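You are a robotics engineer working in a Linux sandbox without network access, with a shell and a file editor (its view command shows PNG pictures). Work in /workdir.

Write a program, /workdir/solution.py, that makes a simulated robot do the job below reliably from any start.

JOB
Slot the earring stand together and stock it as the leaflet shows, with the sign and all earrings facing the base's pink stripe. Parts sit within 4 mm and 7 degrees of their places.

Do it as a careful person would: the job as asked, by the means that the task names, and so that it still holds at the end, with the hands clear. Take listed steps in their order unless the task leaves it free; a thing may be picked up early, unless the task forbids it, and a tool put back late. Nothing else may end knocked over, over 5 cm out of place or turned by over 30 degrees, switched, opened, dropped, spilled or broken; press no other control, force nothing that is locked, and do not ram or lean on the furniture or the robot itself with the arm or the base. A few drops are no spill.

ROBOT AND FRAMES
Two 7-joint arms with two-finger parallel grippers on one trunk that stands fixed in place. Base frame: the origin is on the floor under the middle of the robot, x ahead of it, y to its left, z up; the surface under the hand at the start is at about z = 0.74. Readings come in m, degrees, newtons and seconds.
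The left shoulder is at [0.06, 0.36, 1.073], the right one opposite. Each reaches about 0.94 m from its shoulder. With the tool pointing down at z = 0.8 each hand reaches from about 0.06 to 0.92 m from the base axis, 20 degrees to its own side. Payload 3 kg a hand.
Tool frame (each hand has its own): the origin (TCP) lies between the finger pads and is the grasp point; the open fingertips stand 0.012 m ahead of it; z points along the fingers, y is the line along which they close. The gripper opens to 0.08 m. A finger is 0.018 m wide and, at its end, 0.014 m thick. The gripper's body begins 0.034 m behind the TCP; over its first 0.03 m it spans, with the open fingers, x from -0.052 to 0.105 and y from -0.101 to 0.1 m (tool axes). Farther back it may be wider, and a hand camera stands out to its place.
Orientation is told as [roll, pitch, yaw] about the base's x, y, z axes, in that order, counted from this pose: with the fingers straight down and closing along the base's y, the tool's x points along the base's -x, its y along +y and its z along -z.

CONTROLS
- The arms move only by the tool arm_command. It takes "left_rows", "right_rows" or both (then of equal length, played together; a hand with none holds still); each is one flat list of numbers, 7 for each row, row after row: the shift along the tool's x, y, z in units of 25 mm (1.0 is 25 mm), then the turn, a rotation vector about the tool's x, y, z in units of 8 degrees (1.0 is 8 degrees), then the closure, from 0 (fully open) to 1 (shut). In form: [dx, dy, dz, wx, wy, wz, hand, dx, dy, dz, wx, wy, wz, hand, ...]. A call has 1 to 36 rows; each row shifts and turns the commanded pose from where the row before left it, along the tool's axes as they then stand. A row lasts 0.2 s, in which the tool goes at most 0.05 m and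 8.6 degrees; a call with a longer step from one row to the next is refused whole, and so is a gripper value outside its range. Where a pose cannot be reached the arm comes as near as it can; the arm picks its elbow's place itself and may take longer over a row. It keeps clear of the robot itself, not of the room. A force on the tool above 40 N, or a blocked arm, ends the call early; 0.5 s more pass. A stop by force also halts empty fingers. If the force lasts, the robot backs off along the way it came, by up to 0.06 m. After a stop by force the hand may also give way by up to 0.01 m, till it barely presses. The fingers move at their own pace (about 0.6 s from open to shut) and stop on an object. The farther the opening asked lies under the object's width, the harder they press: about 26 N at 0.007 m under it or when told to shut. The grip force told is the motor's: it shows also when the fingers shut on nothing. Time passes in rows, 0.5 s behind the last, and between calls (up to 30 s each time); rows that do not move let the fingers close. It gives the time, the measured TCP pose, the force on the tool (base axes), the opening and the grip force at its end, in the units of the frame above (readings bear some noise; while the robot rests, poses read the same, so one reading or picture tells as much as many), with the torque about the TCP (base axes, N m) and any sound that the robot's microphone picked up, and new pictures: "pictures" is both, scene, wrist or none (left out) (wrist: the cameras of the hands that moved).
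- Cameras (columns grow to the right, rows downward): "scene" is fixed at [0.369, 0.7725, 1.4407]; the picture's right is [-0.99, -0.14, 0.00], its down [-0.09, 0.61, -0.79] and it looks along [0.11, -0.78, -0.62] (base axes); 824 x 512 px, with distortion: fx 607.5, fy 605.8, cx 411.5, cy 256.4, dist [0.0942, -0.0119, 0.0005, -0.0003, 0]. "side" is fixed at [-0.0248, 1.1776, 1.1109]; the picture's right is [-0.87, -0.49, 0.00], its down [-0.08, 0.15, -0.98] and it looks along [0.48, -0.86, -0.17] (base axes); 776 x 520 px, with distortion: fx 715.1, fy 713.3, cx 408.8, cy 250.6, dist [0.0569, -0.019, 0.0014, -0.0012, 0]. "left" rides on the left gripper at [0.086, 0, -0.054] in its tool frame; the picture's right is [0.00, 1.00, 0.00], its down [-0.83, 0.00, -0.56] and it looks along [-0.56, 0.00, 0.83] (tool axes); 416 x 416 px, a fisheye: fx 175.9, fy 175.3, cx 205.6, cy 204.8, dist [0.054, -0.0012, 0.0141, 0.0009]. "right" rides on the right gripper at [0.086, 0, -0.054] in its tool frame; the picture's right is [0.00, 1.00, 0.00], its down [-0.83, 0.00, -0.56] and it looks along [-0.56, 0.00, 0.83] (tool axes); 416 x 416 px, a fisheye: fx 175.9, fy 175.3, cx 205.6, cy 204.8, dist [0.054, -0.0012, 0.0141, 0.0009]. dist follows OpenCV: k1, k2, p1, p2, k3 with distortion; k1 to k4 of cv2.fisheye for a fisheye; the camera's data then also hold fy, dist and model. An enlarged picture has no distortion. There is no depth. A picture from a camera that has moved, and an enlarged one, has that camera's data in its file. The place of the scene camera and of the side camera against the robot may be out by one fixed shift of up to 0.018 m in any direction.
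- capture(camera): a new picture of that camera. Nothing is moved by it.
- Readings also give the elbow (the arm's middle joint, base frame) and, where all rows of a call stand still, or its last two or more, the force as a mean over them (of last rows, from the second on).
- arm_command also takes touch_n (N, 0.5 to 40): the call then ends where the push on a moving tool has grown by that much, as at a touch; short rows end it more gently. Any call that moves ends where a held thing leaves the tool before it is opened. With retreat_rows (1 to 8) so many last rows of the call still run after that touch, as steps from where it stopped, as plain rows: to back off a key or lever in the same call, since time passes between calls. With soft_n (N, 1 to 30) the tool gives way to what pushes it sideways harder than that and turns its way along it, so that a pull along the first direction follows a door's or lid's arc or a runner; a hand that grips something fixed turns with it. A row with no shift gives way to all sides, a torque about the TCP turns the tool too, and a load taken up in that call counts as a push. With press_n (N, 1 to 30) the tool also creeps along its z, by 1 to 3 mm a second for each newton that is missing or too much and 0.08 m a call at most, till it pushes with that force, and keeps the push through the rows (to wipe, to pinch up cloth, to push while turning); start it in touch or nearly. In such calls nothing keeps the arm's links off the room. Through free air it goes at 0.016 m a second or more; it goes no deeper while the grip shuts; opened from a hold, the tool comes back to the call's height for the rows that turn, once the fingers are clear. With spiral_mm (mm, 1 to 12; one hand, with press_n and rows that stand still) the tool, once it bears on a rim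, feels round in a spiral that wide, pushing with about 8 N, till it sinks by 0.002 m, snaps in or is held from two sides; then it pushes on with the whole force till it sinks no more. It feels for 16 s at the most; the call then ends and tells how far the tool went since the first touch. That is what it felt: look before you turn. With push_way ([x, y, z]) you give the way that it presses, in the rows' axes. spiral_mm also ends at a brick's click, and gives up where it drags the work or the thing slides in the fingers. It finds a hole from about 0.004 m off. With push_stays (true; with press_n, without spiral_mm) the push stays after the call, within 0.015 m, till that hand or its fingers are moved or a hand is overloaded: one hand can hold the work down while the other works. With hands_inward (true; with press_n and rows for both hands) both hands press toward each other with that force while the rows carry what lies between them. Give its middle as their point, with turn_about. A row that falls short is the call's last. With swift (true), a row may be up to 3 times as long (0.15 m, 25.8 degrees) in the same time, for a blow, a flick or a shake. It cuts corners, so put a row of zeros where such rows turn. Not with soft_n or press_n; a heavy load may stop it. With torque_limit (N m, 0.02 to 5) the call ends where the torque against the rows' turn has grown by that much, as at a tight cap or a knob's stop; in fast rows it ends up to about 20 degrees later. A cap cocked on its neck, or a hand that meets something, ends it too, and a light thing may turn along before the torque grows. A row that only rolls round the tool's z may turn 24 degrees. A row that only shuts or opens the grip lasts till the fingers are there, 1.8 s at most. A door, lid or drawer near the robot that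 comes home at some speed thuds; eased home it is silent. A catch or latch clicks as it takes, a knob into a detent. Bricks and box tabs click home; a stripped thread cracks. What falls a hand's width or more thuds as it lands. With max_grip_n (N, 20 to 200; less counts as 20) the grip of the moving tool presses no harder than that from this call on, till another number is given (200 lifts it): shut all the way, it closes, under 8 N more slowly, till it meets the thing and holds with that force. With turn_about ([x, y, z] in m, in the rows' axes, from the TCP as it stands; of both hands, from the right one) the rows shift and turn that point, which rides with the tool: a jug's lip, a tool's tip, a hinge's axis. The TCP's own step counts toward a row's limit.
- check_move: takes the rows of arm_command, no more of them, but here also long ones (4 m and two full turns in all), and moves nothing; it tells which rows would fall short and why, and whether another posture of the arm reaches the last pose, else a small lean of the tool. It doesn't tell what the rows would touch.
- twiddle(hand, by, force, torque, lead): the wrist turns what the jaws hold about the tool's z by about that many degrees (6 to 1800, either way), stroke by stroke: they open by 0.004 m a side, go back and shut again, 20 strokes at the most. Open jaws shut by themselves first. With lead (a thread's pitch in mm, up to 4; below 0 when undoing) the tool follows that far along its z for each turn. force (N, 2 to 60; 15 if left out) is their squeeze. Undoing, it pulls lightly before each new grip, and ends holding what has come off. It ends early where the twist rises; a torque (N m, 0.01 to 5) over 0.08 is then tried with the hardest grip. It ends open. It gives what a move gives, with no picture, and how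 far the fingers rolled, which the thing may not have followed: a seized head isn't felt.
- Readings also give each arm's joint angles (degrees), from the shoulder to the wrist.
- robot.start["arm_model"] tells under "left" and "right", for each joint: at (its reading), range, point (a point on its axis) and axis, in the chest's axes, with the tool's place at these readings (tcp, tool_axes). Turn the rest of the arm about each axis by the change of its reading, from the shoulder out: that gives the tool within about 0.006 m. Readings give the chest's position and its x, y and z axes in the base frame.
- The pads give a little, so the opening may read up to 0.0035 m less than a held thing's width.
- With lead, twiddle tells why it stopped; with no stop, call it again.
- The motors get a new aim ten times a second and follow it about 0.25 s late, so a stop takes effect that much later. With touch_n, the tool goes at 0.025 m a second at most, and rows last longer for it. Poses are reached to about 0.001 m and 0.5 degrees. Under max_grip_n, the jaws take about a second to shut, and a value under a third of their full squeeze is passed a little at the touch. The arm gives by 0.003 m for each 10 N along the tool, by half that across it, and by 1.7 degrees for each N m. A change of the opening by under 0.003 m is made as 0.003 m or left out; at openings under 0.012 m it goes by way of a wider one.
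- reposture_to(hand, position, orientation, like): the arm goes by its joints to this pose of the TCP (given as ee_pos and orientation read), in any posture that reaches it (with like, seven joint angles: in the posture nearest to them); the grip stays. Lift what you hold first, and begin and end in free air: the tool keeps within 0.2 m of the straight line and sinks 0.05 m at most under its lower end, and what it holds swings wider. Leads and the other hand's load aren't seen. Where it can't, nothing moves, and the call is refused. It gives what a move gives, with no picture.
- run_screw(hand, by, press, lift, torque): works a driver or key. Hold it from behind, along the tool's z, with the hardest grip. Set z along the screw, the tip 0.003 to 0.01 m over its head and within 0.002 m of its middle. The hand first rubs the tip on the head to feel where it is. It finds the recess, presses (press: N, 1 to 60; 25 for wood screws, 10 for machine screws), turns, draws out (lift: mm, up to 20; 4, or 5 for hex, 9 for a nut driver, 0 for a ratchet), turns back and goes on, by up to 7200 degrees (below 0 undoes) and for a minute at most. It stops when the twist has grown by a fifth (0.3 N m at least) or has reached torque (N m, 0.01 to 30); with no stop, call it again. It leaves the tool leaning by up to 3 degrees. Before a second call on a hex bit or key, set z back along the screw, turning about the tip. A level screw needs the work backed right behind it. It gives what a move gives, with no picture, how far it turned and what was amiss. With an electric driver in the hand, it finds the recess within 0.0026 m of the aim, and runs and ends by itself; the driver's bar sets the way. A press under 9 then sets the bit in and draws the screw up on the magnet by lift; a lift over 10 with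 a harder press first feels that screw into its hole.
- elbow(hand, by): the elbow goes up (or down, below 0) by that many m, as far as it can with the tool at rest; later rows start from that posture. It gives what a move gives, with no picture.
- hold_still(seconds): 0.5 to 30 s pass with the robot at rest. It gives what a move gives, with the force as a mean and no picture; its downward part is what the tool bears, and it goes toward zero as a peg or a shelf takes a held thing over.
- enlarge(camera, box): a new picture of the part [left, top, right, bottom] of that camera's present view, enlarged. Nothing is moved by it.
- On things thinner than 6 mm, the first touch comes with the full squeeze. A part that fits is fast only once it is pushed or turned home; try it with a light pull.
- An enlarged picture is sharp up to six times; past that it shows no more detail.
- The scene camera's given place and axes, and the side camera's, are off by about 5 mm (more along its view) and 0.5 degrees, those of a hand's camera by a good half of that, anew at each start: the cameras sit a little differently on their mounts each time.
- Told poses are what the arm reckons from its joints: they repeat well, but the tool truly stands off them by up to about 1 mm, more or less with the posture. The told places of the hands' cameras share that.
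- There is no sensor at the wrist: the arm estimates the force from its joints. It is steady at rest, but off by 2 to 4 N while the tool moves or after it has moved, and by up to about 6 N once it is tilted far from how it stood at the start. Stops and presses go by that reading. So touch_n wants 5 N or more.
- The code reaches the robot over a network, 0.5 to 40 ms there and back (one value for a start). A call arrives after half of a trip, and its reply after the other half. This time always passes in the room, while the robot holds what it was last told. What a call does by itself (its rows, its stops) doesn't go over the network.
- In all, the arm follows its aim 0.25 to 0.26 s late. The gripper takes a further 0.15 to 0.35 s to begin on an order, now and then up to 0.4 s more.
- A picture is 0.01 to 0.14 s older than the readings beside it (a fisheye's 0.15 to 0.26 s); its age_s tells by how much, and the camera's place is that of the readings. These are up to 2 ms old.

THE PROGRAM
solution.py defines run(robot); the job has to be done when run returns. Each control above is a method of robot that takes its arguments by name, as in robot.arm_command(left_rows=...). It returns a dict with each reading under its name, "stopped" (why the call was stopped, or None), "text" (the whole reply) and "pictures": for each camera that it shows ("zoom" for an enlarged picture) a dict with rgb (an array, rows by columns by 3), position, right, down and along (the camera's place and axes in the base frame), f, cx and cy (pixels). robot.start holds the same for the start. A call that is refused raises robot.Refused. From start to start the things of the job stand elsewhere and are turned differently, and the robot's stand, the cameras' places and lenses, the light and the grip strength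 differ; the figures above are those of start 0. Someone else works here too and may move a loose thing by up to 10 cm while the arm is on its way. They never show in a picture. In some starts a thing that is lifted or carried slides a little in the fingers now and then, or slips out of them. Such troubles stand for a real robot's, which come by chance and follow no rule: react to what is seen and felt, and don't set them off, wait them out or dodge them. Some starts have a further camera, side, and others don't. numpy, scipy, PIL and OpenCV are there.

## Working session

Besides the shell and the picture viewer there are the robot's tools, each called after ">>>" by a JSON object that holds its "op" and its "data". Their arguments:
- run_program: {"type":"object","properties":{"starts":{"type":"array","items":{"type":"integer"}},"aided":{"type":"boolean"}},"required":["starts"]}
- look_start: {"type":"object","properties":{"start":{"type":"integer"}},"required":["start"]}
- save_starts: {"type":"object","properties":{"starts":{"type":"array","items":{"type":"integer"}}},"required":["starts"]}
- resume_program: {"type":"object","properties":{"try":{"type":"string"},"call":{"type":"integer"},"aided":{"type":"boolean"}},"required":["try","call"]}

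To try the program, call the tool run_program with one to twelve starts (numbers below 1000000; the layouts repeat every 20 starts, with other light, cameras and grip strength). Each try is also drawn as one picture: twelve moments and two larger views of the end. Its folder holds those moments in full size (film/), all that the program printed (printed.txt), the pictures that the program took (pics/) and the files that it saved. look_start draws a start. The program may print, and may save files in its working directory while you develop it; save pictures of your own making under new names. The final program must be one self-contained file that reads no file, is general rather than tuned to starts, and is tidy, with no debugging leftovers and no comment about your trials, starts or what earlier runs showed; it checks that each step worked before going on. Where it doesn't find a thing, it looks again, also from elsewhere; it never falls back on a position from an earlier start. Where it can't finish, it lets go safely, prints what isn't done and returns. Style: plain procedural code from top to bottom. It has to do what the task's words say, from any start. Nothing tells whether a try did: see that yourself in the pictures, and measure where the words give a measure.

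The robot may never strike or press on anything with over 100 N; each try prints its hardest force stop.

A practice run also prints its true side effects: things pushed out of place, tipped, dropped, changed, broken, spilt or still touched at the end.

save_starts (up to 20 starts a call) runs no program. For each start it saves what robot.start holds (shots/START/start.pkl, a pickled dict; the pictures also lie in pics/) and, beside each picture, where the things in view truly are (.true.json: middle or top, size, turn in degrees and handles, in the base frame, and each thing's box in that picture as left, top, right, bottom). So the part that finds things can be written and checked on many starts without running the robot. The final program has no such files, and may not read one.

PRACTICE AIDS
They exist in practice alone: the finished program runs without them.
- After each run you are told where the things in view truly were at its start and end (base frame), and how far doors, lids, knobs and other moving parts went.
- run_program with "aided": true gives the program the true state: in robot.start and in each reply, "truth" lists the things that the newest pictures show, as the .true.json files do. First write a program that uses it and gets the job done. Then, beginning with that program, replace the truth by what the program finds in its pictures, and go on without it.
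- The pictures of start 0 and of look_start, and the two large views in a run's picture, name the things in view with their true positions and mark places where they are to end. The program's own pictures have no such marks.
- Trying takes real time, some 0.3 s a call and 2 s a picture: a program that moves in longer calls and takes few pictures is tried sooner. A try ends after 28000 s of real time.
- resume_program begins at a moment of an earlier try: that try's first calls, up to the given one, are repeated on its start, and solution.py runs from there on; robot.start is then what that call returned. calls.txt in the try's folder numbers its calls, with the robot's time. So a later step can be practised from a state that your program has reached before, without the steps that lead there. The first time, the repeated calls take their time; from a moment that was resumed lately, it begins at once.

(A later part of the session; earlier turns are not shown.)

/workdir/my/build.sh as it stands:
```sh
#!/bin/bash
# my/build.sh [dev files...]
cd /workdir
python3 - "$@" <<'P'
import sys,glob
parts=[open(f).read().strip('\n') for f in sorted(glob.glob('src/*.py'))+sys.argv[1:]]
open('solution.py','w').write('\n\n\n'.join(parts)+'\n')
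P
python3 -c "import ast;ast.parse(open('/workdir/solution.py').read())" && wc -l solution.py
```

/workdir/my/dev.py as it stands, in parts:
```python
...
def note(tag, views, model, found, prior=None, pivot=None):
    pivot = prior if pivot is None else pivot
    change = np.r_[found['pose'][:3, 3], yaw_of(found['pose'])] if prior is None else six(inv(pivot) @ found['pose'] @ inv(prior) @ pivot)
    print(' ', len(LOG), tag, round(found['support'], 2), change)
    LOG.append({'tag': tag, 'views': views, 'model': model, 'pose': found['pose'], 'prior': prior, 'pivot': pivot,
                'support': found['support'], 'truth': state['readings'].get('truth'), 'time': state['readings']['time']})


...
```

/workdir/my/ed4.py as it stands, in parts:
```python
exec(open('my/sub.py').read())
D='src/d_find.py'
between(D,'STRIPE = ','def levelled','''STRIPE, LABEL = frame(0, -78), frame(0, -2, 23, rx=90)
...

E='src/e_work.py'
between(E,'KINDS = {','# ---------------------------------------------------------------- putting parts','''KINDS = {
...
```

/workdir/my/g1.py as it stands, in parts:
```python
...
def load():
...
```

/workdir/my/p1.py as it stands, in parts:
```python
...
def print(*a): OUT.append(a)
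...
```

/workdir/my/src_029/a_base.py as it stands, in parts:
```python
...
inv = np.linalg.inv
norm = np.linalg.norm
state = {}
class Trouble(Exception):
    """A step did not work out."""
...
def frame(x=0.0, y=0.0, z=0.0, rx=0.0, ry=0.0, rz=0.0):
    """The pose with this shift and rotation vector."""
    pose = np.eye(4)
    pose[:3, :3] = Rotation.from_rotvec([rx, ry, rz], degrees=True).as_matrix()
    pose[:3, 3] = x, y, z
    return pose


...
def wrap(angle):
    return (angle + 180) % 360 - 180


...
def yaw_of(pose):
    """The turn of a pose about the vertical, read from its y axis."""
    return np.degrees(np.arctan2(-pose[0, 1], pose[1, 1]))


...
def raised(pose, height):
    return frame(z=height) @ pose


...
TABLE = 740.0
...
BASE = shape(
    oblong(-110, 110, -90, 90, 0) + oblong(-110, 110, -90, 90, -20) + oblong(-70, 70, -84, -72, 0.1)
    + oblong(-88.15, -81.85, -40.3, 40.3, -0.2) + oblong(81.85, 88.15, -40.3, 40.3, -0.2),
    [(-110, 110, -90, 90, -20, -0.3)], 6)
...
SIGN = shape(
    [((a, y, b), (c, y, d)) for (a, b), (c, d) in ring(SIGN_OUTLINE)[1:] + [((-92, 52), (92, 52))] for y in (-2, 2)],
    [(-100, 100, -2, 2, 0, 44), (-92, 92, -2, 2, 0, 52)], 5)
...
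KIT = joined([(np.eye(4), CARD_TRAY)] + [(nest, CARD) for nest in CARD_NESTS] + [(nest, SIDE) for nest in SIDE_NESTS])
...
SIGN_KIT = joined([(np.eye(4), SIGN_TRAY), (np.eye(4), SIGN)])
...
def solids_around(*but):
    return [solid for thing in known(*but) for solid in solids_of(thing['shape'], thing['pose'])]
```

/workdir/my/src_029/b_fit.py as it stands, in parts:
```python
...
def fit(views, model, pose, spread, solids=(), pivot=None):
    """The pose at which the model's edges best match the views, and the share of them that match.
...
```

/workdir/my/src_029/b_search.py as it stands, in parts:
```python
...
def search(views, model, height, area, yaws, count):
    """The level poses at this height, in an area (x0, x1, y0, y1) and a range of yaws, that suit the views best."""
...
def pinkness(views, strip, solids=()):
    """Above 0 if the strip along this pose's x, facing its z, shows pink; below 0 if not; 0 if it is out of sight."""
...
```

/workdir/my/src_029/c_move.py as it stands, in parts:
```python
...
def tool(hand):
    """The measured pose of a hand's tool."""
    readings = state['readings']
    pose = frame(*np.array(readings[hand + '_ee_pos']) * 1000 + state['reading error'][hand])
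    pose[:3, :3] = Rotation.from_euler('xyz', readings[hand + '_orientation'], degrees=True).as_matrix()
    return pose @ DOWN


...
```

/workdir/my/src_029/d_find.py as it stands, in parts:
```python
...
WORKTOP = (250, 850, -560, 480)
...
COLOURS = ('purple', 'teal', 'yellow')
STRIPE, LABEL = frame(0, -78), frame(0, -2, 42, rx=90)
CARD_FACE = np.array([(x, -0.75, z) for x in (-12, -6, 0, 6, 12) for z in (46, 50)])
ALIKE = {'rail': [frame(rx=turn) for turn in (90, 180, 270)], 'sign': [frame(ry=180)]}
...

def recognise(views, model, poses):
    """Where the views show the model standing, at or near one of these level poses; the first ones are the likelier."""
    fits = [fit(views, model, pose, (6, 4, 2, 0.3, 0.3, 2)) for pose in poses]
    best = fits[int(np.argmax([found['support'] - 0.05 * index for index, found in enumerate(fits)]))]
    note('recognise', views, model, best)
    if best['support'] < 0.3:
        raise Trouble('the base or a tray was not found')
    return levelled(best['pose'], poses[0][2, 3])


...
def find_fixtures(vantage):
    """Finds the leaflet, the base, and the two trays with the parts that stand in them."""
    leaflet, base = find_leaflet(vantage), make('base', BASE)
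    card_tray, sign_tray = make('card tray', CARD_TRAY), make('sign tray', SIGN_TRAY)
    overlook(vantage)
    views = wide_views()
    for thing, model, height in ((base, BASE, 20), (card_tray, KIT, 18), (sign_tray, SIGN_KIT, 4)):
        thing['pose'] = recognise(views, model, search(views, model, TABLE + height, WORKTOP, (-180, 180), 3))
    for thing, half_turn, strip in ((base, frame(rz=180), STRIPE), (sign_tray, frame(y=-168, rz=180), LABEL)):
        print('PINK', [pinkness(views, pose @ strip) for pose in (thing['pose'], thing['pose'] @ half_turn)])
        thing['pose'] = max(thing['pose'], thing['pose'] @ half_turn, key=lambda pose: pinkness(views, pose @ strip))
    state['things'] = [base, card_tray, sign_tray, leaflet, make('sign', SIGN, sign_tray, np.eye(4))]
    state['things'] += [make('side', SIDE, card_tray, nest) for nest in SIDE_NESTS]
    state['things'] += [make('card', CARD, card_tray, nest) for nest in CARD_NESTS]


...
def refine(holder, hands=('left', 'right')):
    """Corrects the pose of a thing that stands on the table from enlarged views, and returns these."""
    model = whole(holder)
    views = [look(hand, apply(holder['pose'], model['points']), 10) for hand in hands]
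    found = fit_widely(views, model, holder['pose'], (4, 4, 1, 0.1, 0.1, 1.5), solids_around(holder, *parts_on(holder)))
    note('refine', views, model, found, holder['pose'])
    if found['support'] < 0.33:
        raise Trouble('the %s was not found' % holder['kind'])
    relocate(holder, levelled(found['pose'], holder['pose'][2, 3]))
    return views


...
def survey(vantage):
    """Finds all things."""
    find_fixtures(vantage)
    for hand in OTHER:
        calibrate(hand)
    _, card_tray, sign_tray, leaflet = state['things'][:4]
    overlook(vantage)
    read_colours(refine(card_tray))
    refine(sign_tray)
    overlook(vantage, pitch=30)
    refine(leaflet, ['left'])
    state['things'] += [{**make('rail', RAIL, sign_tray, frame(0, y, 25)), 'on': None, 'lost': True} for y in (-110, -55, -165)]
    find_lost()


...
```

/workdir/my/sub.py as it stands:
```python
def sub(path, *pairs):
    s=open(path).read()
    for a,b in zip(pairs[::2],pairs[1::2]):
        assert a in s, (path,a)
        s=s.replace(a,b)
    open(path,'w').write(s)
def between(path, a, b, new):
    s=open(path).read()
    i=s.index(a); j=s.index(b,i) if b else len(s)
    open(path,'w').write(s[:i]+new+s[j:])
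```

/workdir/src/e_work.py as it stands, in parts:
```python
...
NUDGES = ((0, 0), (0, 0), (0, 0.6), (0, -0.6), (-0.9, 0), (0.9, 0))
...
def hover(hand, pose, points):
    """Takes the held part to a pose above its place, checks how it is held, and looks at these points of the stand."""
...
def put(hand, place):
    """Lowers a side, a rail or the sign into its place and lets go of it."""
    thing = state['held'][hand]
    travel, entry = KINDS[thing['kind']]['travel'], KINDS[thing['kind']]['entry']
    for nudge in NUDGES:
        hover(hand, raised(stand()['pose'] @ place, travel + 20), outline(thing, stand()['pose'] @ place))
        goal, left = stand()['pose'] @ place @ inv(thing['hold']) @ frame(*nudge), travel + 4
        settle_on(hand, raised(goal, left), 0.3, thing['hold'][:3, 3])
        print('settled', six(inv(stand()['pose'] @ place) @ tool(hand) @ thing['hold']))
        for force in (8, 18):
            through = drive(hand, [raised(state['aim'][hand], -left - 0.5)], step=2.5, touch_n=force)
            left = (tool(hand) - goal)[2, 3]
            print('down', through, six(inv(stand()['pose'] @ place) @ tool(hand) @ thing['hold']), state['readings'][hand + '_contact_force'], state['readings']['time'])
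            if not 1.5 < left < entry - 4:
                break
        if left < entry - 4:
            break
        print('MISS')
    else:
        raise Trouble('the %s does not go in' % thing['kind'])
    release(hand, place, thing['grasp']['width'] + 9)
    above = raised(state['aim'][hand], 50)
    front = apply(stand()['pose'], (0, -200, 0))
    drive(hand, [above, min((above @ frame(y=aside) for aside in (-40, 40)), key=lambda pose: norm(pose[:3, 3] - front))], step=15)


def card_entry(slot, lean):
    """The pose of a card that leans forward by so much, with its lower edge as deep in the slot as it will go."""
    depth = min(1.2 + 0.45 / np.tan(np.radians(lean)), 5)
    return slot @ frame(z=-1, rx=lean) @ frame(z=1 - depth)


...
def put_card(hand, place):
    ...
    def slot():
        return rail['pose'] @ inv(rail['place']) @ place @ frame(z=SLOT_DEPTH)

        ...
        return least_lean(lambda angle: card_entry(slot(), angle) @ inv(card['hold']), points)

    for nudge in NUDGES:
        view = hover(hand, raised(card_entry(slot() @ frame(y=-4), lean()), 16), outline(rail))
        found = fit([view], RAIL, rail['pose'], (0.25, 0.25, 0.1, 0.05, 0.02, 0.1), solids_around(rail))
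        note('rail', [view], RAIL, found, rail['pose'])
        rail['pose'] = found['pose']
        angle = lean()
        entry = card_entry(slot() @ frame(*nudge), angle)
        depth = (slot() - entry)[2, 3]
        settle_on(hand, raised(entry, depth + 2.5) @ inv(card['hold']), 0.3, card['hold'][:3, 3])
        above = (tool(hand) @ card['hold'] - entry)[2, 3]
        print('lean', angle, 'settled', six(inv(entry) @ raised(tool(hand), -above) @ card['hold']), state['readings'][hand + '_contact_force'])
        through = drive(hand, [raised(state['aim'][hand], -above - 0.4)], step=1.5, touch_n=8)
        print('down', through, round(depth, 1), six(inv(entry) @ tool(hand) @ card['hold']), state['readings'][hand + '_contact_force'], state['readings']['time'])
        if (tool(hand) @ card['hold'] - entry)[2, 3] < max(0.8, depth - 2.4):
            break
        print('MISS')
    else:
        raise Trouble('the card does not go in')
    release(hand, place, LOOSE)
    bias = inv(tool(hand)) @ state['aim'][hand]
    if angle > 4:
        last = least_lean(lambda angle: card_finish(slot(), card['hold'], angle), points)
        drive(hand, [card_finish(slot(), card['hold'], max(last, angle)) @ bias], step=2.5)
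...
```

```bash
cd /workdir && python3 - <<'E'
exec(open('my/sub.py').read())
f='src/d_find.py'
between(f,"def recognise(views, model, poses):","    note('recognise'",'''def recognise(views, model, poses, strip=None):
    """Where the views show the model standing, at or near one of these level poses, perhaps with a pink strip on it."""
    def rating(found):
        return found['support'] + (0 if strip is None else np.clip(pinkness(views, found['pose'] @ strip), -0.2, 0.15))

    fits = [fit(views, model, pose, (6, 4, 2, 0.3, 0.3, 2)) for pose in poses]
    best = fits[int(np.argmax([rating(found) - 0.01 * index for index, found in enumerate(fits)]))]
''')
between(f,"    for thing, model, height in ((base, BASE, 20)","    state['things'] = [base,",'''    card_tray['pose'] = recognise(views, KIT, search(views, KIT, TABLE + 18, WORKTOP, (-180, 180), 3))
    for thing, model, height, half_turn, strip in ((base, BASE, 20, frame(rz=180), STRIPE),
                                                   (sign_tray, SIGN_KIT, 4, frame(y=-168, rz=180), LABEL)):
        poses = search(views, model, TABLE + height, WORKTOP, (-180, 180), 7)
        thing['pose'] = recognise(views, model, [pose @ turn for pose in poses for turn in (np.eye(4), half_turn)], strip)
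''')
sub(f,'''    _, card_tray, sign_tray, leaflet = state['things'][:4]
''','''    _, card_tray, sign_tray, leaflet, sign = state['things'][:5]
''','''    refine(sign_tray)
''','''    if fit(refine(sign_tray), SIGN, sign['pose'], (1, 1, 0.5, 0.5, 0.1, 0.5), solids_around(sign))['support'] < 0.42:
        raise Trouble('the sign was not found')
''')
f='src/e_work.py'
sub(f,"return slot @ frame(z=-1, rx=lean) @ frame(z=1 - depth)","return slot @ frame(z=-2, rx=lean) @ frame(z=2 - depth)",
'''    for nudge in NUDGES:
        view = hover(hand, raised(card_entry(''','''    drift = np.zeros(3)
    for nudge in NUDGES:
        view = hover(hand, raised(card_entry(''',
"entry = card_entry(slot() @ frame(*nudge), angle)","entry = card_entry(slot() @ frame(*nudge - drift[:2]), angle)",
'''        if (tool(hand) @ card['hold'] - entry)[2, 3] < max(0.8, depth - 2.4):
''','''        drift = (inv(slot()) @ (tool(hand) @ card['hold'] - entry))[:3, 3]
        if drift[2] < max(0.8, depth - 2.4):
''')
E
grep -n "survey_again" -A12 src/d_find.py | sed -n 1,14p; my/build.sh my/dev.py; grep -E "^ +[0-9]+ recognise" runs/0[23]*/debug.txt | awk '$2>20 {print $4}' | sort -n | head -8 | tr '\n' ' '
```

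```text
247:def survey_again(vantage):
248-    """Finds the stand and the trays anew, for when they may have been moved, and notes the loose parts that are gone."""
249-    overlook(vantage)
250-    views = wide_views()
251-    for holder in state['things'][:3]:
252-        if holder is stand() or parts_on(holder):
253-            model, pose, yaw = whole(holder), holder['pose'], yaw_of(holder['pose'])
254-            poses = search(views, model, pose[2, 3], square(pose[:3, 3], 130), (yaw - 45, yaw + 45), 2)
255-            relocate(holder, recognise(views, model, [pose] + poses))
256-            refine(holder)
257-    for thing in known(*state['things'][:4], *state['held'].values()):
258-        if thing['on'] is None and fit_loose(views, thing, thing['pose'])['support'] < 0.45:
259-            thing['lost'] = True
1639 solution.py
0.48 0.48 0.48 0.49 0.49 0.5 0.5 0.5 
```

```bash
cd /workdir && python3 - <<'E'
exec(open('my/sub.py').read())
f='src/d_find.py'
between(f,"def recognise(views, model, poses, strip=None):","    note('recognise'",'''def recognise(views, holder, model, poses):
    """Where the views show the base or a tray standing, at or near one of these level poses; the first are the likelier."""
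    def rating(found):
        strip = PINK_STRIPS.get(holder['kind'])
        return found['support'] + (0 if strip is None else np.clip(pinkness(views, found['pose'] @ strip), -0.2, 0.15))

    fits = [fit(views, model, pose, (6, 4, 2, 0.3, 0.3, 2)) for pose in poses]
    best = fits[int(np.argmax([rating(found) - 0.03 * np.sqrt(index) for index, found in enumerate(fits)]))]
''')
sub(f,"raise Trouble('the base or a tray was not found')","raise Trouble('the %s was not found' % holder['kind'])",
"STRIPE, LABEL = frame(0, -78), frame(0, -2, 42, rx=90)\n","LABEL = frame(0, -2, 42, rx=90)\nPINK_STRIPS = {'base': frame(0, -78), 'sign tray': LABEL}\n",
"recognise(views, model, [pose] + poses)","recognise(views, holder, model, [pose] + poses)")
between(f,"    card_tray['pose'] = recognise(views, KIT","    state['things'] = [base,",'''    for thing, model, height, half_turn in ((base, BASE, 20, frame(rz=180)), (card_tray, KIT, 18, frame(87, rz=180)),
                                            (sign_tray, SIGN_KIT, 4, frame(y=-168, rz=180))):
        poses = search(views, model, TABLE + height, WORKTOP, (-180, 180), 7)
        thing['pose'] = recognise(views, thing, model, [pose @ turn for pose in poses for turn in (np.eye(4), half_turn)])
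''')
E
cat > my/g4.py <<'E'
exec(open('/workdir/my/dv.py').read())
from multiprocessing import Pool
D=pickle.load(open('/workdir/my/trays.pkl','rb'))
def note(*a): pass
def one(a):
    name,views,close,tr,tb=a
    L=pickle.load(open('/workdir/runs/%s/log.pkl'%name,'rb')); tk=[l for l in L if l['tag']=='refine'][0]['pose']
    s=name+' '; bad=False; t=time.process_time()
    for kind,model,h,half,true in (('sign tray',SIGN_KIT,4,frame(y=-168,rz=180),tr),('base',BASE,20,frame(rz=180),tb),('card tray',KIT,18,frame(87,rz=180),tk)):
        poses=search(views,model,TABLE+h,WORKTOP,(-180,180),7)
        q=recognise(views,{'kind':kind},model,[p@t for p in poses for t in (np.eye(4),half)])
        e=norm((inv(true)@q)[:2,3]),wrap(yaw_of(q)-yaw_of(true)); bad|=e[0]>9 or abs(e[1])>3
        s+='%5.1f %5.1f |'%e
    return s+' %.0fs'%(time.process_time()-t),bad
with Pool(2) as p:
    for s,bad in p.imap(one,D):
        if bad: print(s)
print(s)
E
time OMP_NUM_THREADS=1 python3 my/g4.py
```

```text
015_start39  10.1   0.6 |  3.7  -0.4 |  2.0  -0.0 | 15s
031_start159   7.1   0.2 |  3.2  -0.5 |  3.2   0.2 | 16s
real	5m56.332s
user	11m8.882s
sys	0m18.677s
```

```bash
cd /workdir && my/build.sh my/dev.py && cp -r src my/src_032
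```

```text
1640 solution.py
```

>>> {"op": "run_program", "data": {"starts": [159,152,150,154,155,140,141,149], "aided": true}}

```text
start 159: the program ran to its end; ended at 649 s after 487 calls; force stops 0; side effects: none; picture: runs/032_start159/film.png
truly, at the start (base frame, m): stand base middle [0.602, -0.033, 0.75], turned -168.0 degrees; stepped side middle [0.66, -0.391, 0.839], turned -72.0 degrees; stepped side middle [0.675, -0.438, 0.839], turned -72.0 degrees; teal display card middle [0.555, -0.254, 0.777], turned -72.0 degrees; purple display card middle [0.572, -0.307, 0.777], turned -72.0 degrees; yellow display card middle [0.589, -0.359, 0.777], turned -72.0 degrees; yellow display card middle [0.603, -0.239, 0.777], turned -72.0 degrees; teal display card middle [0.62, -0.291, 0.777], turned -72.0 degrees; purple display card middle [0.637, -0.344, 0.777], turned -72.0 degrees; purple display card middle [0.651, -0.224, 0.777], turned -72.0 degrees; yellow display card middle [0.667, -0.276, 0.777], turned -72.0 degrees; teal display card middle [0.684, -0.328, 0.777], turned -72.0 degrees; card rail middle [0.542, 0.253, 0.761], turned -93.0 degrees; card rail middle [0.597, 0.251, 0.761], turned -93.0 degrees; card rail middle [0.671, 0.322, 0.761], turned 90.0 degrees; header sign middle [0.707, 0.246, 0.77], turned -93.0 degrees
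truly, at the end (base frame, m): stand base middle [0.602, -0.033, 0.75], turned -168.0 degrees; stepped side middle [0.687, -0.025, 0.841], turned -168.0 degrees; stepped side middle [0.52, -0.059, 0.841], turned -168.0 degrees; teal display card middle [0.602, -0.03, 0.849], turned -168.0 degrees; purple display card middle [0.611, -0.073, 0.884], turned -168.0 degrees; yellow display card middle [0.593, 0.014, 0.814], turned -168.0 degrees; yellow display card middle [0.644, 0.021, 0.814], turned -168.0 degrees; teal display card middle [0.652, -0.019, 0.849], turned -168.0 degrees; purple display card middle [0.661, -0.063, 0.884], turned -168.0 degrees; purple display card middle [0.559, -0.084, 0.884], turned -168.0 degrees; yellow display card middle [0.542, 0.001, 0.814], turned -168.0 degrees; teal display card middle [0.55, -0.04, 0.849], turned -168.0 degrees; card rail middle [0.593, 0.012, 0.787], turned -168.0 degrees; card rail middle [0.602, -0.031, 0.822], turned -168.0 degrees; card rail middle [0.61, -0.072, 0.857], turned -168.0 degrees; header sign middle [0.616, -0.103, 0.931], turned -168.0 degrees

start 152: the program ran to its end; ended at 560 s after 434 calls; force stops 0; side effects: none; picture: runs/032_start152/film.png
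truly, at the start (base frame, m): stand base middle [0.646, -0.055, 0.75], turned -84.0 degrees; stepped side middle [0.642, -0.388, 0.839], turned -90.0 degrees; stepped side middle [0.642, -0.438, 0.839], turned -90.0 degrees; teal display card middle [0.583, -0.226, 0.777], turned -90.0 degrees; purple display card middle [0.583, -0.281, 0.777], turned -90.0 degrees; yellow display card middle [0.583, -0.336, 0.777], turned -90.0 degrees; yellow display card middle [0.633, -0.226, 0.777], turned -90.0 degrees; teal display card middle [0.633, -0.281, 0.777], turned -90.0 degrees; purple display card middle [0.633, -0.336, 0.777], turned -90.0 degrees; purple display card middle [0.683, -0.226, 0.777], turned -90.0 degrees; yellow display card middle [0.683, -0.281, 0.777], turned -90.0 degrees; teal display card middle [0.683, -0.336, 0.777], turned -90.0 degrees; card rail middle [0.541, 0.245, 0.761], turned -97.0 degrees; card rail middle [0.595, 0.239, 0.761], turned -97.0 degrees; card rail middle [0.65, 0.232, 0.761], turned -97.0 degrees; header sign middle [0.704, 0.225, 0.77], turned -97.0 degrees
truly, at the end (base frame, m): stand base middle [0.646, -0.055, 0.75], turned -84.0 degrees; stepped side middle [0.646, 0.031, 0.841], turned -84.0 degrees; stepped side middle [0.663, -0.139, 0.841], turned -84.0 degrees; teal display card middle [0.642, -0.056, 0.849], turned -84.0 degrees; purple display card middle [0.686, -0.051, 0.884], turned -85.0 degrees; yellow display card middle [0.598, -0.06, 0.814], turned -84.0 degrees; yellow display card middle [0.593, -0.008, 0.814], turned -84.0 degrees; teal display card middle [0.637, -0.004, 0.849], turned -84.0 degrees; purple display card middle [0.681, 0.0, 0.884], turned -85.0 degrees; purple display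 card middle [0.691, -0.103, 0.884], turned -85.0 degrees; yellow display card middle [0.605, -0.111, 0.814], turned -84.0 degrees; teal display card middle [0.647, -0.107, 0.849], turned -84.0 degrees; card rail middle [0.686, -0.051, 0.857], turned -85.0 degrees; card rail middle [0.6, -0.06, 0.787], turned -84.0 degrees; card rail middle [0.644, -0.055, 0.822], turned -84.0 degrees; header sign middle [0.717, -0.048, 0.931], turned -84.0 degrees

start 150: the program ran to its end; ended at 557 s after 441 calls; force stops 0; side effects: none; picture: runs/032_start150/film.png
truly, at the start (base frame, m): stand base middle [0.499, 0.052, 0.75], turned -84.0 degrees; stepped side middle [0.507, -0.289, 0.839], turned -86.0 degrees; stepped side middle [0.511, -0.338, 0.839], turned -86.0 degrees; teal display card middle [0.437, -0.131, 0.777], turned -86.0 degrees; purple display card middle [0.441, -0.186, 0.777], turned -86.0 degrees; yellow display card middle [0.445, -0.241, 0.777], turned -86.0 degrees; yellow display card middle [0.487, -0.128, 0.777], turned -86.0 degrees; teal display card middle [0.491, -0.183, 0.777], turned -86.0 degrees; purple display card middle [0.495, -0.237, 0.777], turned -86.0 degrees; purple display card middle [0.536, -0.124, 0.777], turned -86.0 degrees; yellow display card middle [0.541, -0.179, 0.777], turned -86.0 degrees; teal display card middle [0.545, -0.234, 0.777], turned -86.0 degrees; card rail middle [0.382, 0.346, 0.761], turned -103.0 degrees; card rail middle [0.436, 0.334, 0.761], turned -103.0 degrees; card rail middle [0.49, 0.322, 0.761], turned -103.0 degrees; header sign middle [0.543, 0.311, 0.77], turned -103.0 degrees
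truly, at the end (base frame, m): stand base middle [0.499, 0.052, 0.75], turned -84.0 degrees; stepped side middle [0.518, -0.031, 0.841], turned -84.0 degrees; stepped side middle [0.499, 0.138, 0.841], turned -84.0 degrees; teal display card middle [0.499, 0.052, 0.849], turned -84.0 degrees; purple display card middle [0.54, 0.056, 0.884], turned -83.0 degrees; yellow display card middle [0.452, 0.047, 0.814], turned -84.0 degrees; yellow display card middle [0.446, 0.098, 0.814], turned -84.0 degrees; teal display card middle [0.49, 0.103, 0.849], turned -84.0 degrees; purple display card middle [0.534, 0.109, 0.884], turned -83.0 degrees; purple display card middle [0.546, 0.005, 0.884], turned -83.0 degrees; yellow display card middle [0.46, -0.005, 0.814], turned -84.0 degrees; teal display card middle [0.501, -0.001, 0.849], turned -84.0 degrees; card rail middle [0.454, 0.047, 0.787], turned 96.0 degrees; card rail middle [0.497, 0.051, 0.822], turned -84.0 degrees; card rail middle [0.539, 0.057, 0.857], turned -83.0 degrees; header sign middle [0.571, 0.06, 0.931], turned -84.0 degrees

start 154: the program ran to its end; ended at 593 s after 460 calls; force stops 0; side effects: none; picture: runs/032_start154/film.png
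truly, at the start (base frame, m): stand base middle [0.532, -0.006, 0.75], turned -93.0 degrees; stepped side middle [0.566, -0.34, 0.839], turned -86.0 degrees; stepped side middle [0.57, -0.39, 0.839], turned -86.0 degrees; teal display card middle [0.497, -0.183, 0.777], turned -86.0 degrees; purple display card middle [0.501, -0.238, 0.777], turned -86.0 degrees; yellow display card middle [0.505, -0.292, 0.777], turned -86.0 degrees; yellow display card middle [0.547, -0.179, 0.777], turned -86.0 degrees; teal display card middle [0.551, -0.234, 0.777], turned -86.0 degrees; purple display card middle [0.555, -0.289, 0.777], turned -86.0 degrees; purple display card middle [0.597, -0.176, 0.777], turned -86.0 degrees; yellow display card middle [0.601, -0.231, 0.777], turned -86.0 degrees; teal display card middle [0.605, -0.286, 0.777], turned -86.0 degrees; card rail middle [0.421, 0.363, 0.761], turned 91.0 degrees; card rail middle [0.465, 0.279, 0.761], turned -95.0 degrees; card rail middle [0.518, 0.239, 0.761], turned -87.0 degrees; header sign middle [0.575, 0.27, 0.77], turned -95.0 degrees
truly, at the end (base frame, m): stand base middle [0.532, -0.006, 0.75], turned -93.0 degrees; stepped side middle [0.546, 0.078, 0.841], turned -93.0 degrees; stepped side middle [0.536, -0.091, 0.841], turned -93.0 degrees; teal display card middle [0.528, -0.007, 0.849], turned -93.0 degrees; purple display card middle [0.573, -0.008, 0.884], turned -93.0 degrees; yellow display card middle [0.484, -0.003, 0.814], turned -93.0 degrees; yellow display card middle [0.487, 0.048, 0.814], turned -93.0 degrees; teal display card middle [0.531, 0.046, 0.849], turned -93.0 degrees; purple display card middle [0.576, 0.044, 0.884], turned -93.0 degrees; purple display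 card middle [0.57, -0.06, 0.884], turned -93.0 degrees; yellow display card middle [0.483, -0.056, 0.814], turned -93.0 degrees; teal display card middle [0.525, -0.058, 0.849], turned -93.0 degrees; card rail middle [0.572, -0.008, 0.857], turned -93.0 degrees; card rail middle [0.53, -0.006, 0.822], turned 87.0 degrees; card rail middle [0.486, -0.003, 0.787], turned -93.0 degrees; header sign middle [0.604, -0.01, 0.931], turned -93.0 degrees

start 155: the program ran to its end; ended at 669 s after 519 calls; force stops 0; side effects: none; picture: runs/032_start155/film.png
truly, at the start (base frame, m): stand base middle [0.415, 0.079, 0.75], turned 175.0 degrees; stepped side middle [0.489, -0.287, 0.839], turned -90.0 degrees; stepped side middle [0.489, -0.337, 0.839], turned -90.0 degrees; teal display card middle [0.431, -0.125, 0.777], turned -90.0 degrees; purple display card middle [0.431, -0.18, 0.777], turned -90.0 degrees; yellow display card middle [0.431, -0.235, 0.777], turned -90.0 degrees; yellow display card middle [0.481, -0.125, 0.777], turned -90.0 degrees; teal display card middle [0.481, -0.18, 0.777], turned -90.0 degrees; purple display card middle [0.481, -0.235, 0.777], turned -90.0 degrees; purple display card middle [0.531, -0.125, 0.777], turned -90.0 degrees; yellow display card middle [0.531, -0.18, 0.777], turned -90.0 degrees; teal display card middle [0.531, -0.235, 0.777], turned -90.0 degrees; card rail middle [0.374, 0.335, 0.761], turned -81.0 degrees; card rail middle [0.422, 0.4, 0.761], turned -87.0 degrees; card rail middle [0.483, 0.351, 0.761], turned -81.0 degrees; header sign middle [0.538, 0.36, 0.77], turned -81.0 degrees
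truly, at the end (base frame, m): stand base middle [0.415, 0.079, 0.75], turned 175.0 degrees; stepped side middle [0.499, 0.063, 0.841], turned 175.0 degrees; stepped side middle [0.329, 0.077, 0.841], turned 175.0 degrees; teal display card middle [0.415, 0.083, 0.849], turned 175.0 degrees; purple display card middle [0.411, 0.038, 0.884], turned 175.0 degrees; yellow display card middle [0.366, 0.129, 0.814], turned 175.0 degrees; yellow display card middle [0.418, 0.127, 0.814], turned 175.0 degrees; teal display card middle [0.467, 0.078, 0.849], turned 175.0 degrees; purple display card middle [0.463, 0.034, 0.884], turned 175.0 degrees; purple display card middle [0.359, 0.043, 0.884], turned 175.0 degrees; yellow display card middle [0.47, 0.12, 0.814], turned 175.0 degrees; teal display card middle [0.363, 0.087, 0.849], turned 175.0 degrees; card rail middle [0.411, 0.039, 0.857], turned -5.0 degrees; card rail middle [0.418, 0.125, 0.787], turned -5.0 degrees; card rail middle [0.415, 0.081, 0.822], turned 175.0 degrees; header sign middle [0.409, 0.007, 0.931], turned 175.0 degrees

start 140: the program ran to its end; ended at 552 s after 432 calls; force stops 0; side effects: none; picture: runs/032_start140/film.png
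truly, at the start (base frame, m): stand base middle [0.489, -0.088, 0.75], turned -88.0 degrees; stepped side middle [0.489, -0.438, 0.839], turned -89.0 degrees; stepped side middle [0.49, -0.488, 0.839], turned -89.0 degrees; teal display card middle [0.428, -0.277, 0.777], turned -89.0 degrees; purple display card middle [0.429, -0.332, 0.777], turned -89.0 degrees; yellow display card middle [0.43, -0.387, 0.777], turned -89.0 degrees; yellow display card middle [0.478, -0.276, 0.777], turned -89.0 degrees; teal display card middle [0.479, -0.331, 0.777], turned -89.0 degrees; purple display card middle [0.48, -0.386, 0.777], turned -89.0 degrees; purple display card middle [0.528, -0.276, 0.777], turned -89.0 degrees; yellow display card middle [0.529, -0.331, 0.777], turned -89.0 degrees; teal display card middle [0.53, -0.385, 0.777], turned -89.0 degrees; card rail middle [0.368, 0.175, 0.761], turned -82.0 degrees; card rail middle [0.422, 0.183, 0.761], turned -82.0 degrees; card rail middle [0.477, 0.191, 0.761], turned -82.0 degrees; header sign middle [0.531, 0.199, 0.77], turned -82.0 degrees
truly, at the end (base frame, m): stand base middle [0.489, -0.088, 0.75], turned -88.0 degrees; stepped side middle [0.496, -0.003, 0.841], turned -88.0 degrees; stepped side middle [0.501, -0.173, 0.841], turned -88.0 degrees; teal display card middle [0.488, -0.141, 0.849], turned -88.0 degrees; purple display card middle [0.532, -0.14, 0.884], turned -88.0 degrees; yellow display card middle [0.445, -0.142, 0.814], turned -88.0 degrees; yellow display card middle [0.442, -0.091, 0.814], turned -88.0 degrees; teal display card middle [0.486, -0.088, 0.849], turned -88.0 degrees; purple display card middle [0.531, -0.088, 0.884], turned -88.0 degrees; purple display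 card middle [0.529, -0.036, 0.884], turned -88.0 degrees; yellow display card middle [0.44, -0.039, 0.814], turned -88.0 degrees; teal display card middle [0.485, -0.037, 0.849], turned -88.0 degrees; card rail middle [0.488, -0.089, 0.822], turned -88.0 degrees; card rail middle [0.53, -0.087, 0.857], turned -88.0 degrees; card rail middle [0.443, -0.09, 0.787], turned -88.0 degrees; header sign middle [0.561, -0.086, 0.931], turned -88.0 degrees

start 141: the program ran to its end; ended at 569 s after 447 calls; force stops 0; side effects: none; picture: runs/032_start141/film.png
truly, at the start (base frame, m): stand base middle [0.501, -0.047, 0.75], turned -96.0 degrees; stepped side middle [0.483, -0.392, 0.839], turned -85.0 degrees; stepped side middle [0.487, -0.441, 0.839], turned -85.0 degrees; teal display card middle [0.41, -0.236, 0.777], turned -85.0 degrees; purple display card middle [0.415, -0.29, 0.777], turned -85.0 degrees; yellow display card middle [0.42, -0.345, 0.777], turned -85.0 degrees; yellow display card middle [0.46, -0.231, 0.777], turned -85.0 degrees; teal display card middle [0.465, -0.286, 0.777], turned -85.0 degrees; purple display card middle [0.47, -0.341, 0.777], turned -85.0 degrees; purple display card middle [0.51, -0.226, 0.777], turned -85.0 degrees; yellow display card middle [0.515, -0.281, 0.777], turned -85.0 degrees; teal display card middle [0.52, -0.336, 0.777], turned -85.0 degrees; card rail middle [0.374, 0.256, 0.761], turned -98.0 degrees; card rail middle [0.428, 0.248, 0.761], turned -98.0 degrees; card rail middle [0.483, 0.241, 0.761], turned -98.0 degrees; header sign middle [0.537, 0.233, 0.77], turned -98.0 degrees
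truly, at the end (base frame, m): stand base middle [0.501, -0.047, 0.75], turned -96.0 degrees; stepped side middle [0.519, 0.036, 0.841], turned -96.0 degrees; stepped side middle [0.501, -0.132, 0.841], turned -96.0 degrees; teal display card middle [0.492, -0.098, 0.849], turned -96.0 degrees; purple display card middle [0.536, -0.103, 0.884], turned -96.0 degrees; yellow display card middle [0.45, -0.093, 0.814], turned -96.0 degrees; yellow display card middle [0.457, -0.042, 0.814], turned -96.0 degrees; teal display card middle [0.497, -0.047, 0.849], turned -96.0 degrees; purple display card middle [0.542, -0.052, 0.884], turned -96.0 degrees; purple display card middle [0.548, 0.0, 0.884], turned -96.0 degrees; yellow display card middle [0.46, 0.01, 0.814], turned -96.0 degrees; teal display card middle [0.503, 0.005, 0.849], turned -96.0 degrees; card rail middle [0.499, -0.047, 0.822], turned -96.0 degrees; card rail middle [0.541, -0.052, 0.857], turned -96.0 degrees; card rail middle [0.456, -0.042, 0.787], turned -96.0 degrees; header sign middle [0.572, -0.055, 0.931], turned -96.0 degrees

start 149: the program ran to its end; ended at 563 s after 446 calls; force stops 0; side effects: none; picture: runs/032_start149/film.png
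truly, at the start (base frame, m): stand base middle [0.425, -0.033, 0.75], turned -97.0 degrees; stepped side middle [0.444, -0.386, 0.839], turned -88.0 degrees; stepped side middle [0.446, -0.436, 0.839], turned -88.0 degrees; teal display card middle [0.379, -0.226, 0.777], turned -88.0 degrees; purple display card middle [0.381, -0.281, 0.777], turned -88.0 degrees; yellow display card middle [0.384, -0.336, 0.777], turned -88.0 degrees; yellow display card middle [0.429, -0.224, 0.777], turned -88.0 degrees; teal display card middle [0.431, -0.279, 0.777], turned -88.0 degrees; purple display card middle [0.434, -0.334, 0.777], turned -88.0 degrees; purple display card middle [0.479, -0.222, 0.777], turned -88.0 degrees; yellow display card middle [0.481, -0.277, 0.777], turned -88.0 degrees; teal display card middle [0.484, -0.332, 0.777], turned -88.0 degrees; card rail middle [0.34, 0.242, 0.761], turned -95.0 degrees; card rail middle [0.395, 0.236, 0.761], turned -95.0 degrees; card rail middle [0.45, 0.231, 0.761], turned -95.0 degrees; header sign middle [0.504, 0.226, 0.77], turned -95.0 degrees
truly, at the end (base frame, m): stand base middle [0.425, -0.033, 0.75], turned -97.0 degrees; stepped side middle [0.444, 0.051, 0.841], turned -97.0 degrees; stepped side middle [0.424, -0.118, 0.841], turned -97.0 degrees; teal display card middle [0.415, -0.084, 0.849], turned -97.0 degrees; purple display card middle [0.46, -0.089, 0.884], turned -97.0 degrees; yellow display card middle [0.374, -0.08, 0.814], turned -97.0 degrees; yellow display card middle [0.384, 0.024, 0.814], turned -97.0 degrees; teal display card middle [0.427, 0.02, 0.849], turned -97.0 degrees; purple display card middle [0.473, 0.013, 0.884], turned -97.0 degrees; purple display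 card middle [0.467, -0.038, 0.884], turned -97.0 degrees; yellow display card middle [0.378, -0.028, 0.814], turned -97.0 degrees; teal display card middle [0.421, -0.032, 0.849], turned -97.0 degrees; card rail middle [0.38, -0.028, 0.787], turned -97.0 degrees; card rail middle [0.423, -0.032, 0.822], turned -97.0 degrees; card rail middle [0.465, -0.038, 0.857], turned -97.0 degrees; header sign middle [0.497, -0.041, 0.931], turned -97.0 degrees
```

```bash
cd /workdir && python3 my/st.py 032; python3 my/c4.py 032 | cut -c1-150 | head -14; ls runs/032_start155 | grep -v state; grep -h PINK runs/032*/debug.txt | tr '\n' ' '; grep -h "WIDE left" runs/032*/debug.txt | awk -F, '{print $2}' | sort -n | tail -3; grep -h " after " runs/03[12]*/debug.txt | python3 -c "
import sys,re,numpy as np
V=np.array([[float(x) for x in re.findall(r'\[(.*)\]',l)[0].split()]+[float(l.split()[2])] for l in sys.stdin])
print(len(V),np.sort(np.linalg.norm(V[:,:3],axis=1))[-8:].round(2),np.sort(np.linalg.norm(V[:,3:6],axis=1))[-8:].round(2),np.sort(V[:,6])[:6])"
```

```text
start140 0 card#49 0.44/0.91 x-0.0 z2.9 t-0.2 
     low: stand 0.53#64
start141 0 card#55 0.67/0.82 x0.0 z2.1 t-0.3 | card#67 0.73/0.95 x-0.3 z2.6 t-0.8 | card#79 0.66/0.77 x-0.2 z3.6 t-1.0 | MISS card | card#100 0.78/0.88 x-0.0 z2.5 t-0.0 
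     low: refine 0.58#12 stand 0.58#76
start149 -0.453 card#61 0.46/0.88 x-0.2 z5.2 t-0.6 | card#67 0.58/0.91 x-0.1 z3.0 t-0.4 | card#73 0.60/0.94 x0.2 z4.8 t-0.6 
     low: recognise 0.54#1 refine 0.58#12 stand 0.59#64
start150 0 UNSETTLED 
     low: recognise 0.50#2 refine 0.58#12 stand 0.56#82
start152 0 UNSETTLED 
     low: recognise 0.59#1 stand 0.48#64
start154 0 UNSETTLED 
     low: recognise 0.57#1 stand 0.50#82
start155 0 UNSETTLED 
     low: recognise 0.54#2 refine 0.59#12
start159 0 card#85 0.52/0.91 x0.6 z6.3 t-0.5 | card#97 0.67/0.91 x-0.3 z2.0 t0.1 
     low: recognise 0.59#1 stand 0.55#40
032 72 first misses 1 h [-0.09 -0.02 -0.3 ] [0.27 0.22 0.48] rail [0.03 0.03 0.02] [0.27 0.17 0.03]
141 #87 card 7 try 0 11.0 h [-0.15  0.07  2.38] rot [ 0.03 -0.22 -0.33] dF [-0.3 -0.2 -0.1] own [ 0.09  0.39  0.1  -0.15] rail 0.88 [0.05 0.35 0.01] M
141 #90 card 7 try 1 11.0 h [-0.61 -0.29 -0.59] rot [0.16 0.52 0.16] dF [-0.7 -0.6  0.6] own [-0.01  0.01 -0.03  0.04] rail 0.84 [-0.    0.39  0.02] 
calls.txt
debug.txt
film
film.png
log.pkl
pics
printed.txt
solution.py
track.txt
PINK 0.5078335830481937 PINK 0.47000135804359827 PINK 0.46879161545897646 PINK 0.5032721304992529 PINK 0.484700683904047 PINK 0.5115536802115765 PINK 0.36432636755888465 PINK 0.4315351403762258  0.467
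 0.4688
 0.474
228 [1.37 1.38 1.47 1.47 1.49 1.49 1.57 1.7 ] [4.11 4.12 4.13 4.17 4.18 4.19 4.29 4.29] [0.62 0.62 0.67 0.67 0.69 0.69]
```

```bash
cd /workdir && for d in runs/0{15,16,17,20,21,22,29,31,32}_*; do awk -v d=$(basename $d) '/^PLAN/{n++; k=$3} /left the tool|slipped|INJECT/{printf "%s n=%d %s: %s\n", d, n, k, substr($0,1,40)} END{}' $d/debug.txt; done | grep -v "STOP" | cut -c1-90; for r in 015 016 017 020 029 031 032; do echo -n "$r:$(ls -d runs/${r}_* | wc -l) "; done
```

```text
015_start33 n=4 rail: TROUBLE the rail slipped out of the fing
016_start51 n=6 rail: TROUBLE the rail slipped out of the fing
016_start58 n=2 side: TROUBLE the side slipped out of the fing
017_start72 n=7 sign: TROUBLE the sign slipped out of the fing
017_start77 n=3 rail: TROUBLE the rail slipped out of the fing
021_start100 n=1 side: INJECT side 0 [ 559.5    -1.24 1001.85  
021_start100 n=1 side: TROUBLE the side slipped out of the fing
021_start101 n=2 side: INJECT side 1 [ 564.25 -140.7  1002.58  
021_start101 n=2 side: TROUBLE the side slipped out of the fing
021_start101 n=4 rail: INJECT rail 2 [469.48 120.11 922.51   0.
021_start101 n=4 rail: TROUBLE the rail slipped out of the fing
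021_start101 n=8 sign: INJECT sign 5 [ 569.68  -54.74 1000.19  
021_start101 n=8 sign: TROUBLE the sign slipped out of the fing
021_start109 n=1 side: INJECT side 0 [ 507.3  -170.37 1001.61  
021_start109 n=1 side: TROUBLE the side slipped out of the fing
021_start109 n=5 rail: INJECT rail 3 [387.05  83.82 922.03   9.
021_start109 n=5 rail: TROUBLE the rail slipped out of the fing
021_start109 n=8 sign: INJECT sign 5 [ 496.86   -3.35 1015.24  
021_start109 n=8 sign: TROUBLE the sign slipped out of the fing
021_start114 n=2 side: INJECT side 1 [599.17 -95.36 944.25  -0.
021_start114 n=2 side: TROUBLE the side slipped out of the fing
021_start114 n=4 rail: INJECT rail 3 [505.33  78.04 937.72  -9.
021_start114 n=4 rail: TROUBLE the rail slipped out of the fing
021_start114 n=7 sign: INJECT sign 5 [ 597.81   29.64 1016.32  
021_start114 n=7 sign: TROUBLE the sign slipped out of the fing
022_start100 n=1 side: INJECT side 0 [559.74  -0.97 973.53   0.
022_start100 n=1 side: TROUBLE the side slipped out of the fing
022_start100 n=4 rail: INJECT rail 2 [452.79  -7.9  922.67  -0.
022_start100 n=4 rail: TROUBLE the rail slipped out of the fing
022_start100 n=8 sign: INJECT sign 5 [ 534.53  200.06 1015.72  
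022_start100 n=8 sign: TROUBLE the sign slipped out of the fing
022_start103 n=1 side: INJECT side 0 [ 497.44 -317.76 1016.07  
022_start103 n=1 side: TROUBLE the side slipped out of the fing
022_start103 n=5 rail: INJECT rail 2 [416.02 158.29 865.1    4.
022_start103 n=5 rail: TROUBLE the rail slipped out of the fing
022_start103 n=9 sign: INJECT sign 5 [ 417.27   19.76 1016.04  
022_start103 n=9 sign: TROUBLE the sign slipped out of the fing
022_start107 n=1 side: INJECT side 0 [ 491.88    2.06 1002.29  
022_start107 n=1 side: TROUBLE the side slipped out of the fing
022_start107 n=4 rail: INJECT rail 2 [392.06 166.86 936.02   9.
022_start107 n=4 rail: TROUBLE the rail slipped out of the fing
022_start111 n=2 side: INJECT side 1 [ 563.2  -239.79 1047.18  
022_start111 n=2 side: TROUBLE the side slipped out of the fing
022_start111 n=3 side: TROUBLE the side slipped out of the fing
022_start116 n=2 side: INJECT side 1 [ 735.97 -171.85  973.26  
022_start116 n=2 side: TROUBLE the side slipped out of the fing
022_start116 n=4 rail: INJECT rail 2 [595.71 128.41 907.54  -0.
022_start116 n=4 rail: TROUBLE the rail slipped out of the fing
022_start116 n=8 sign: INJECT sign 5 [ 752.23  220.99 1015.74  
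022_start116 n=8 sign: TROUBLE the sign slipped out of the fing
022_start118 n=2 side: INJECT side 1 [ 477.93 -306.88 1001.53  
022_start118 n=2 side: TROUBLE the side slipped out of the fing
022_start118 n=6 rail: INJECT rail 4 [409.5  -99.   943.42   9.
022_start118 n=6 rail: TROUBLE the rail slipped out of the fing
031_start159 n=2 side: TROUBLE the side slipped out of the fing
015:6 016:8 017:8 020:2 029:6 031:8 032:8 
```

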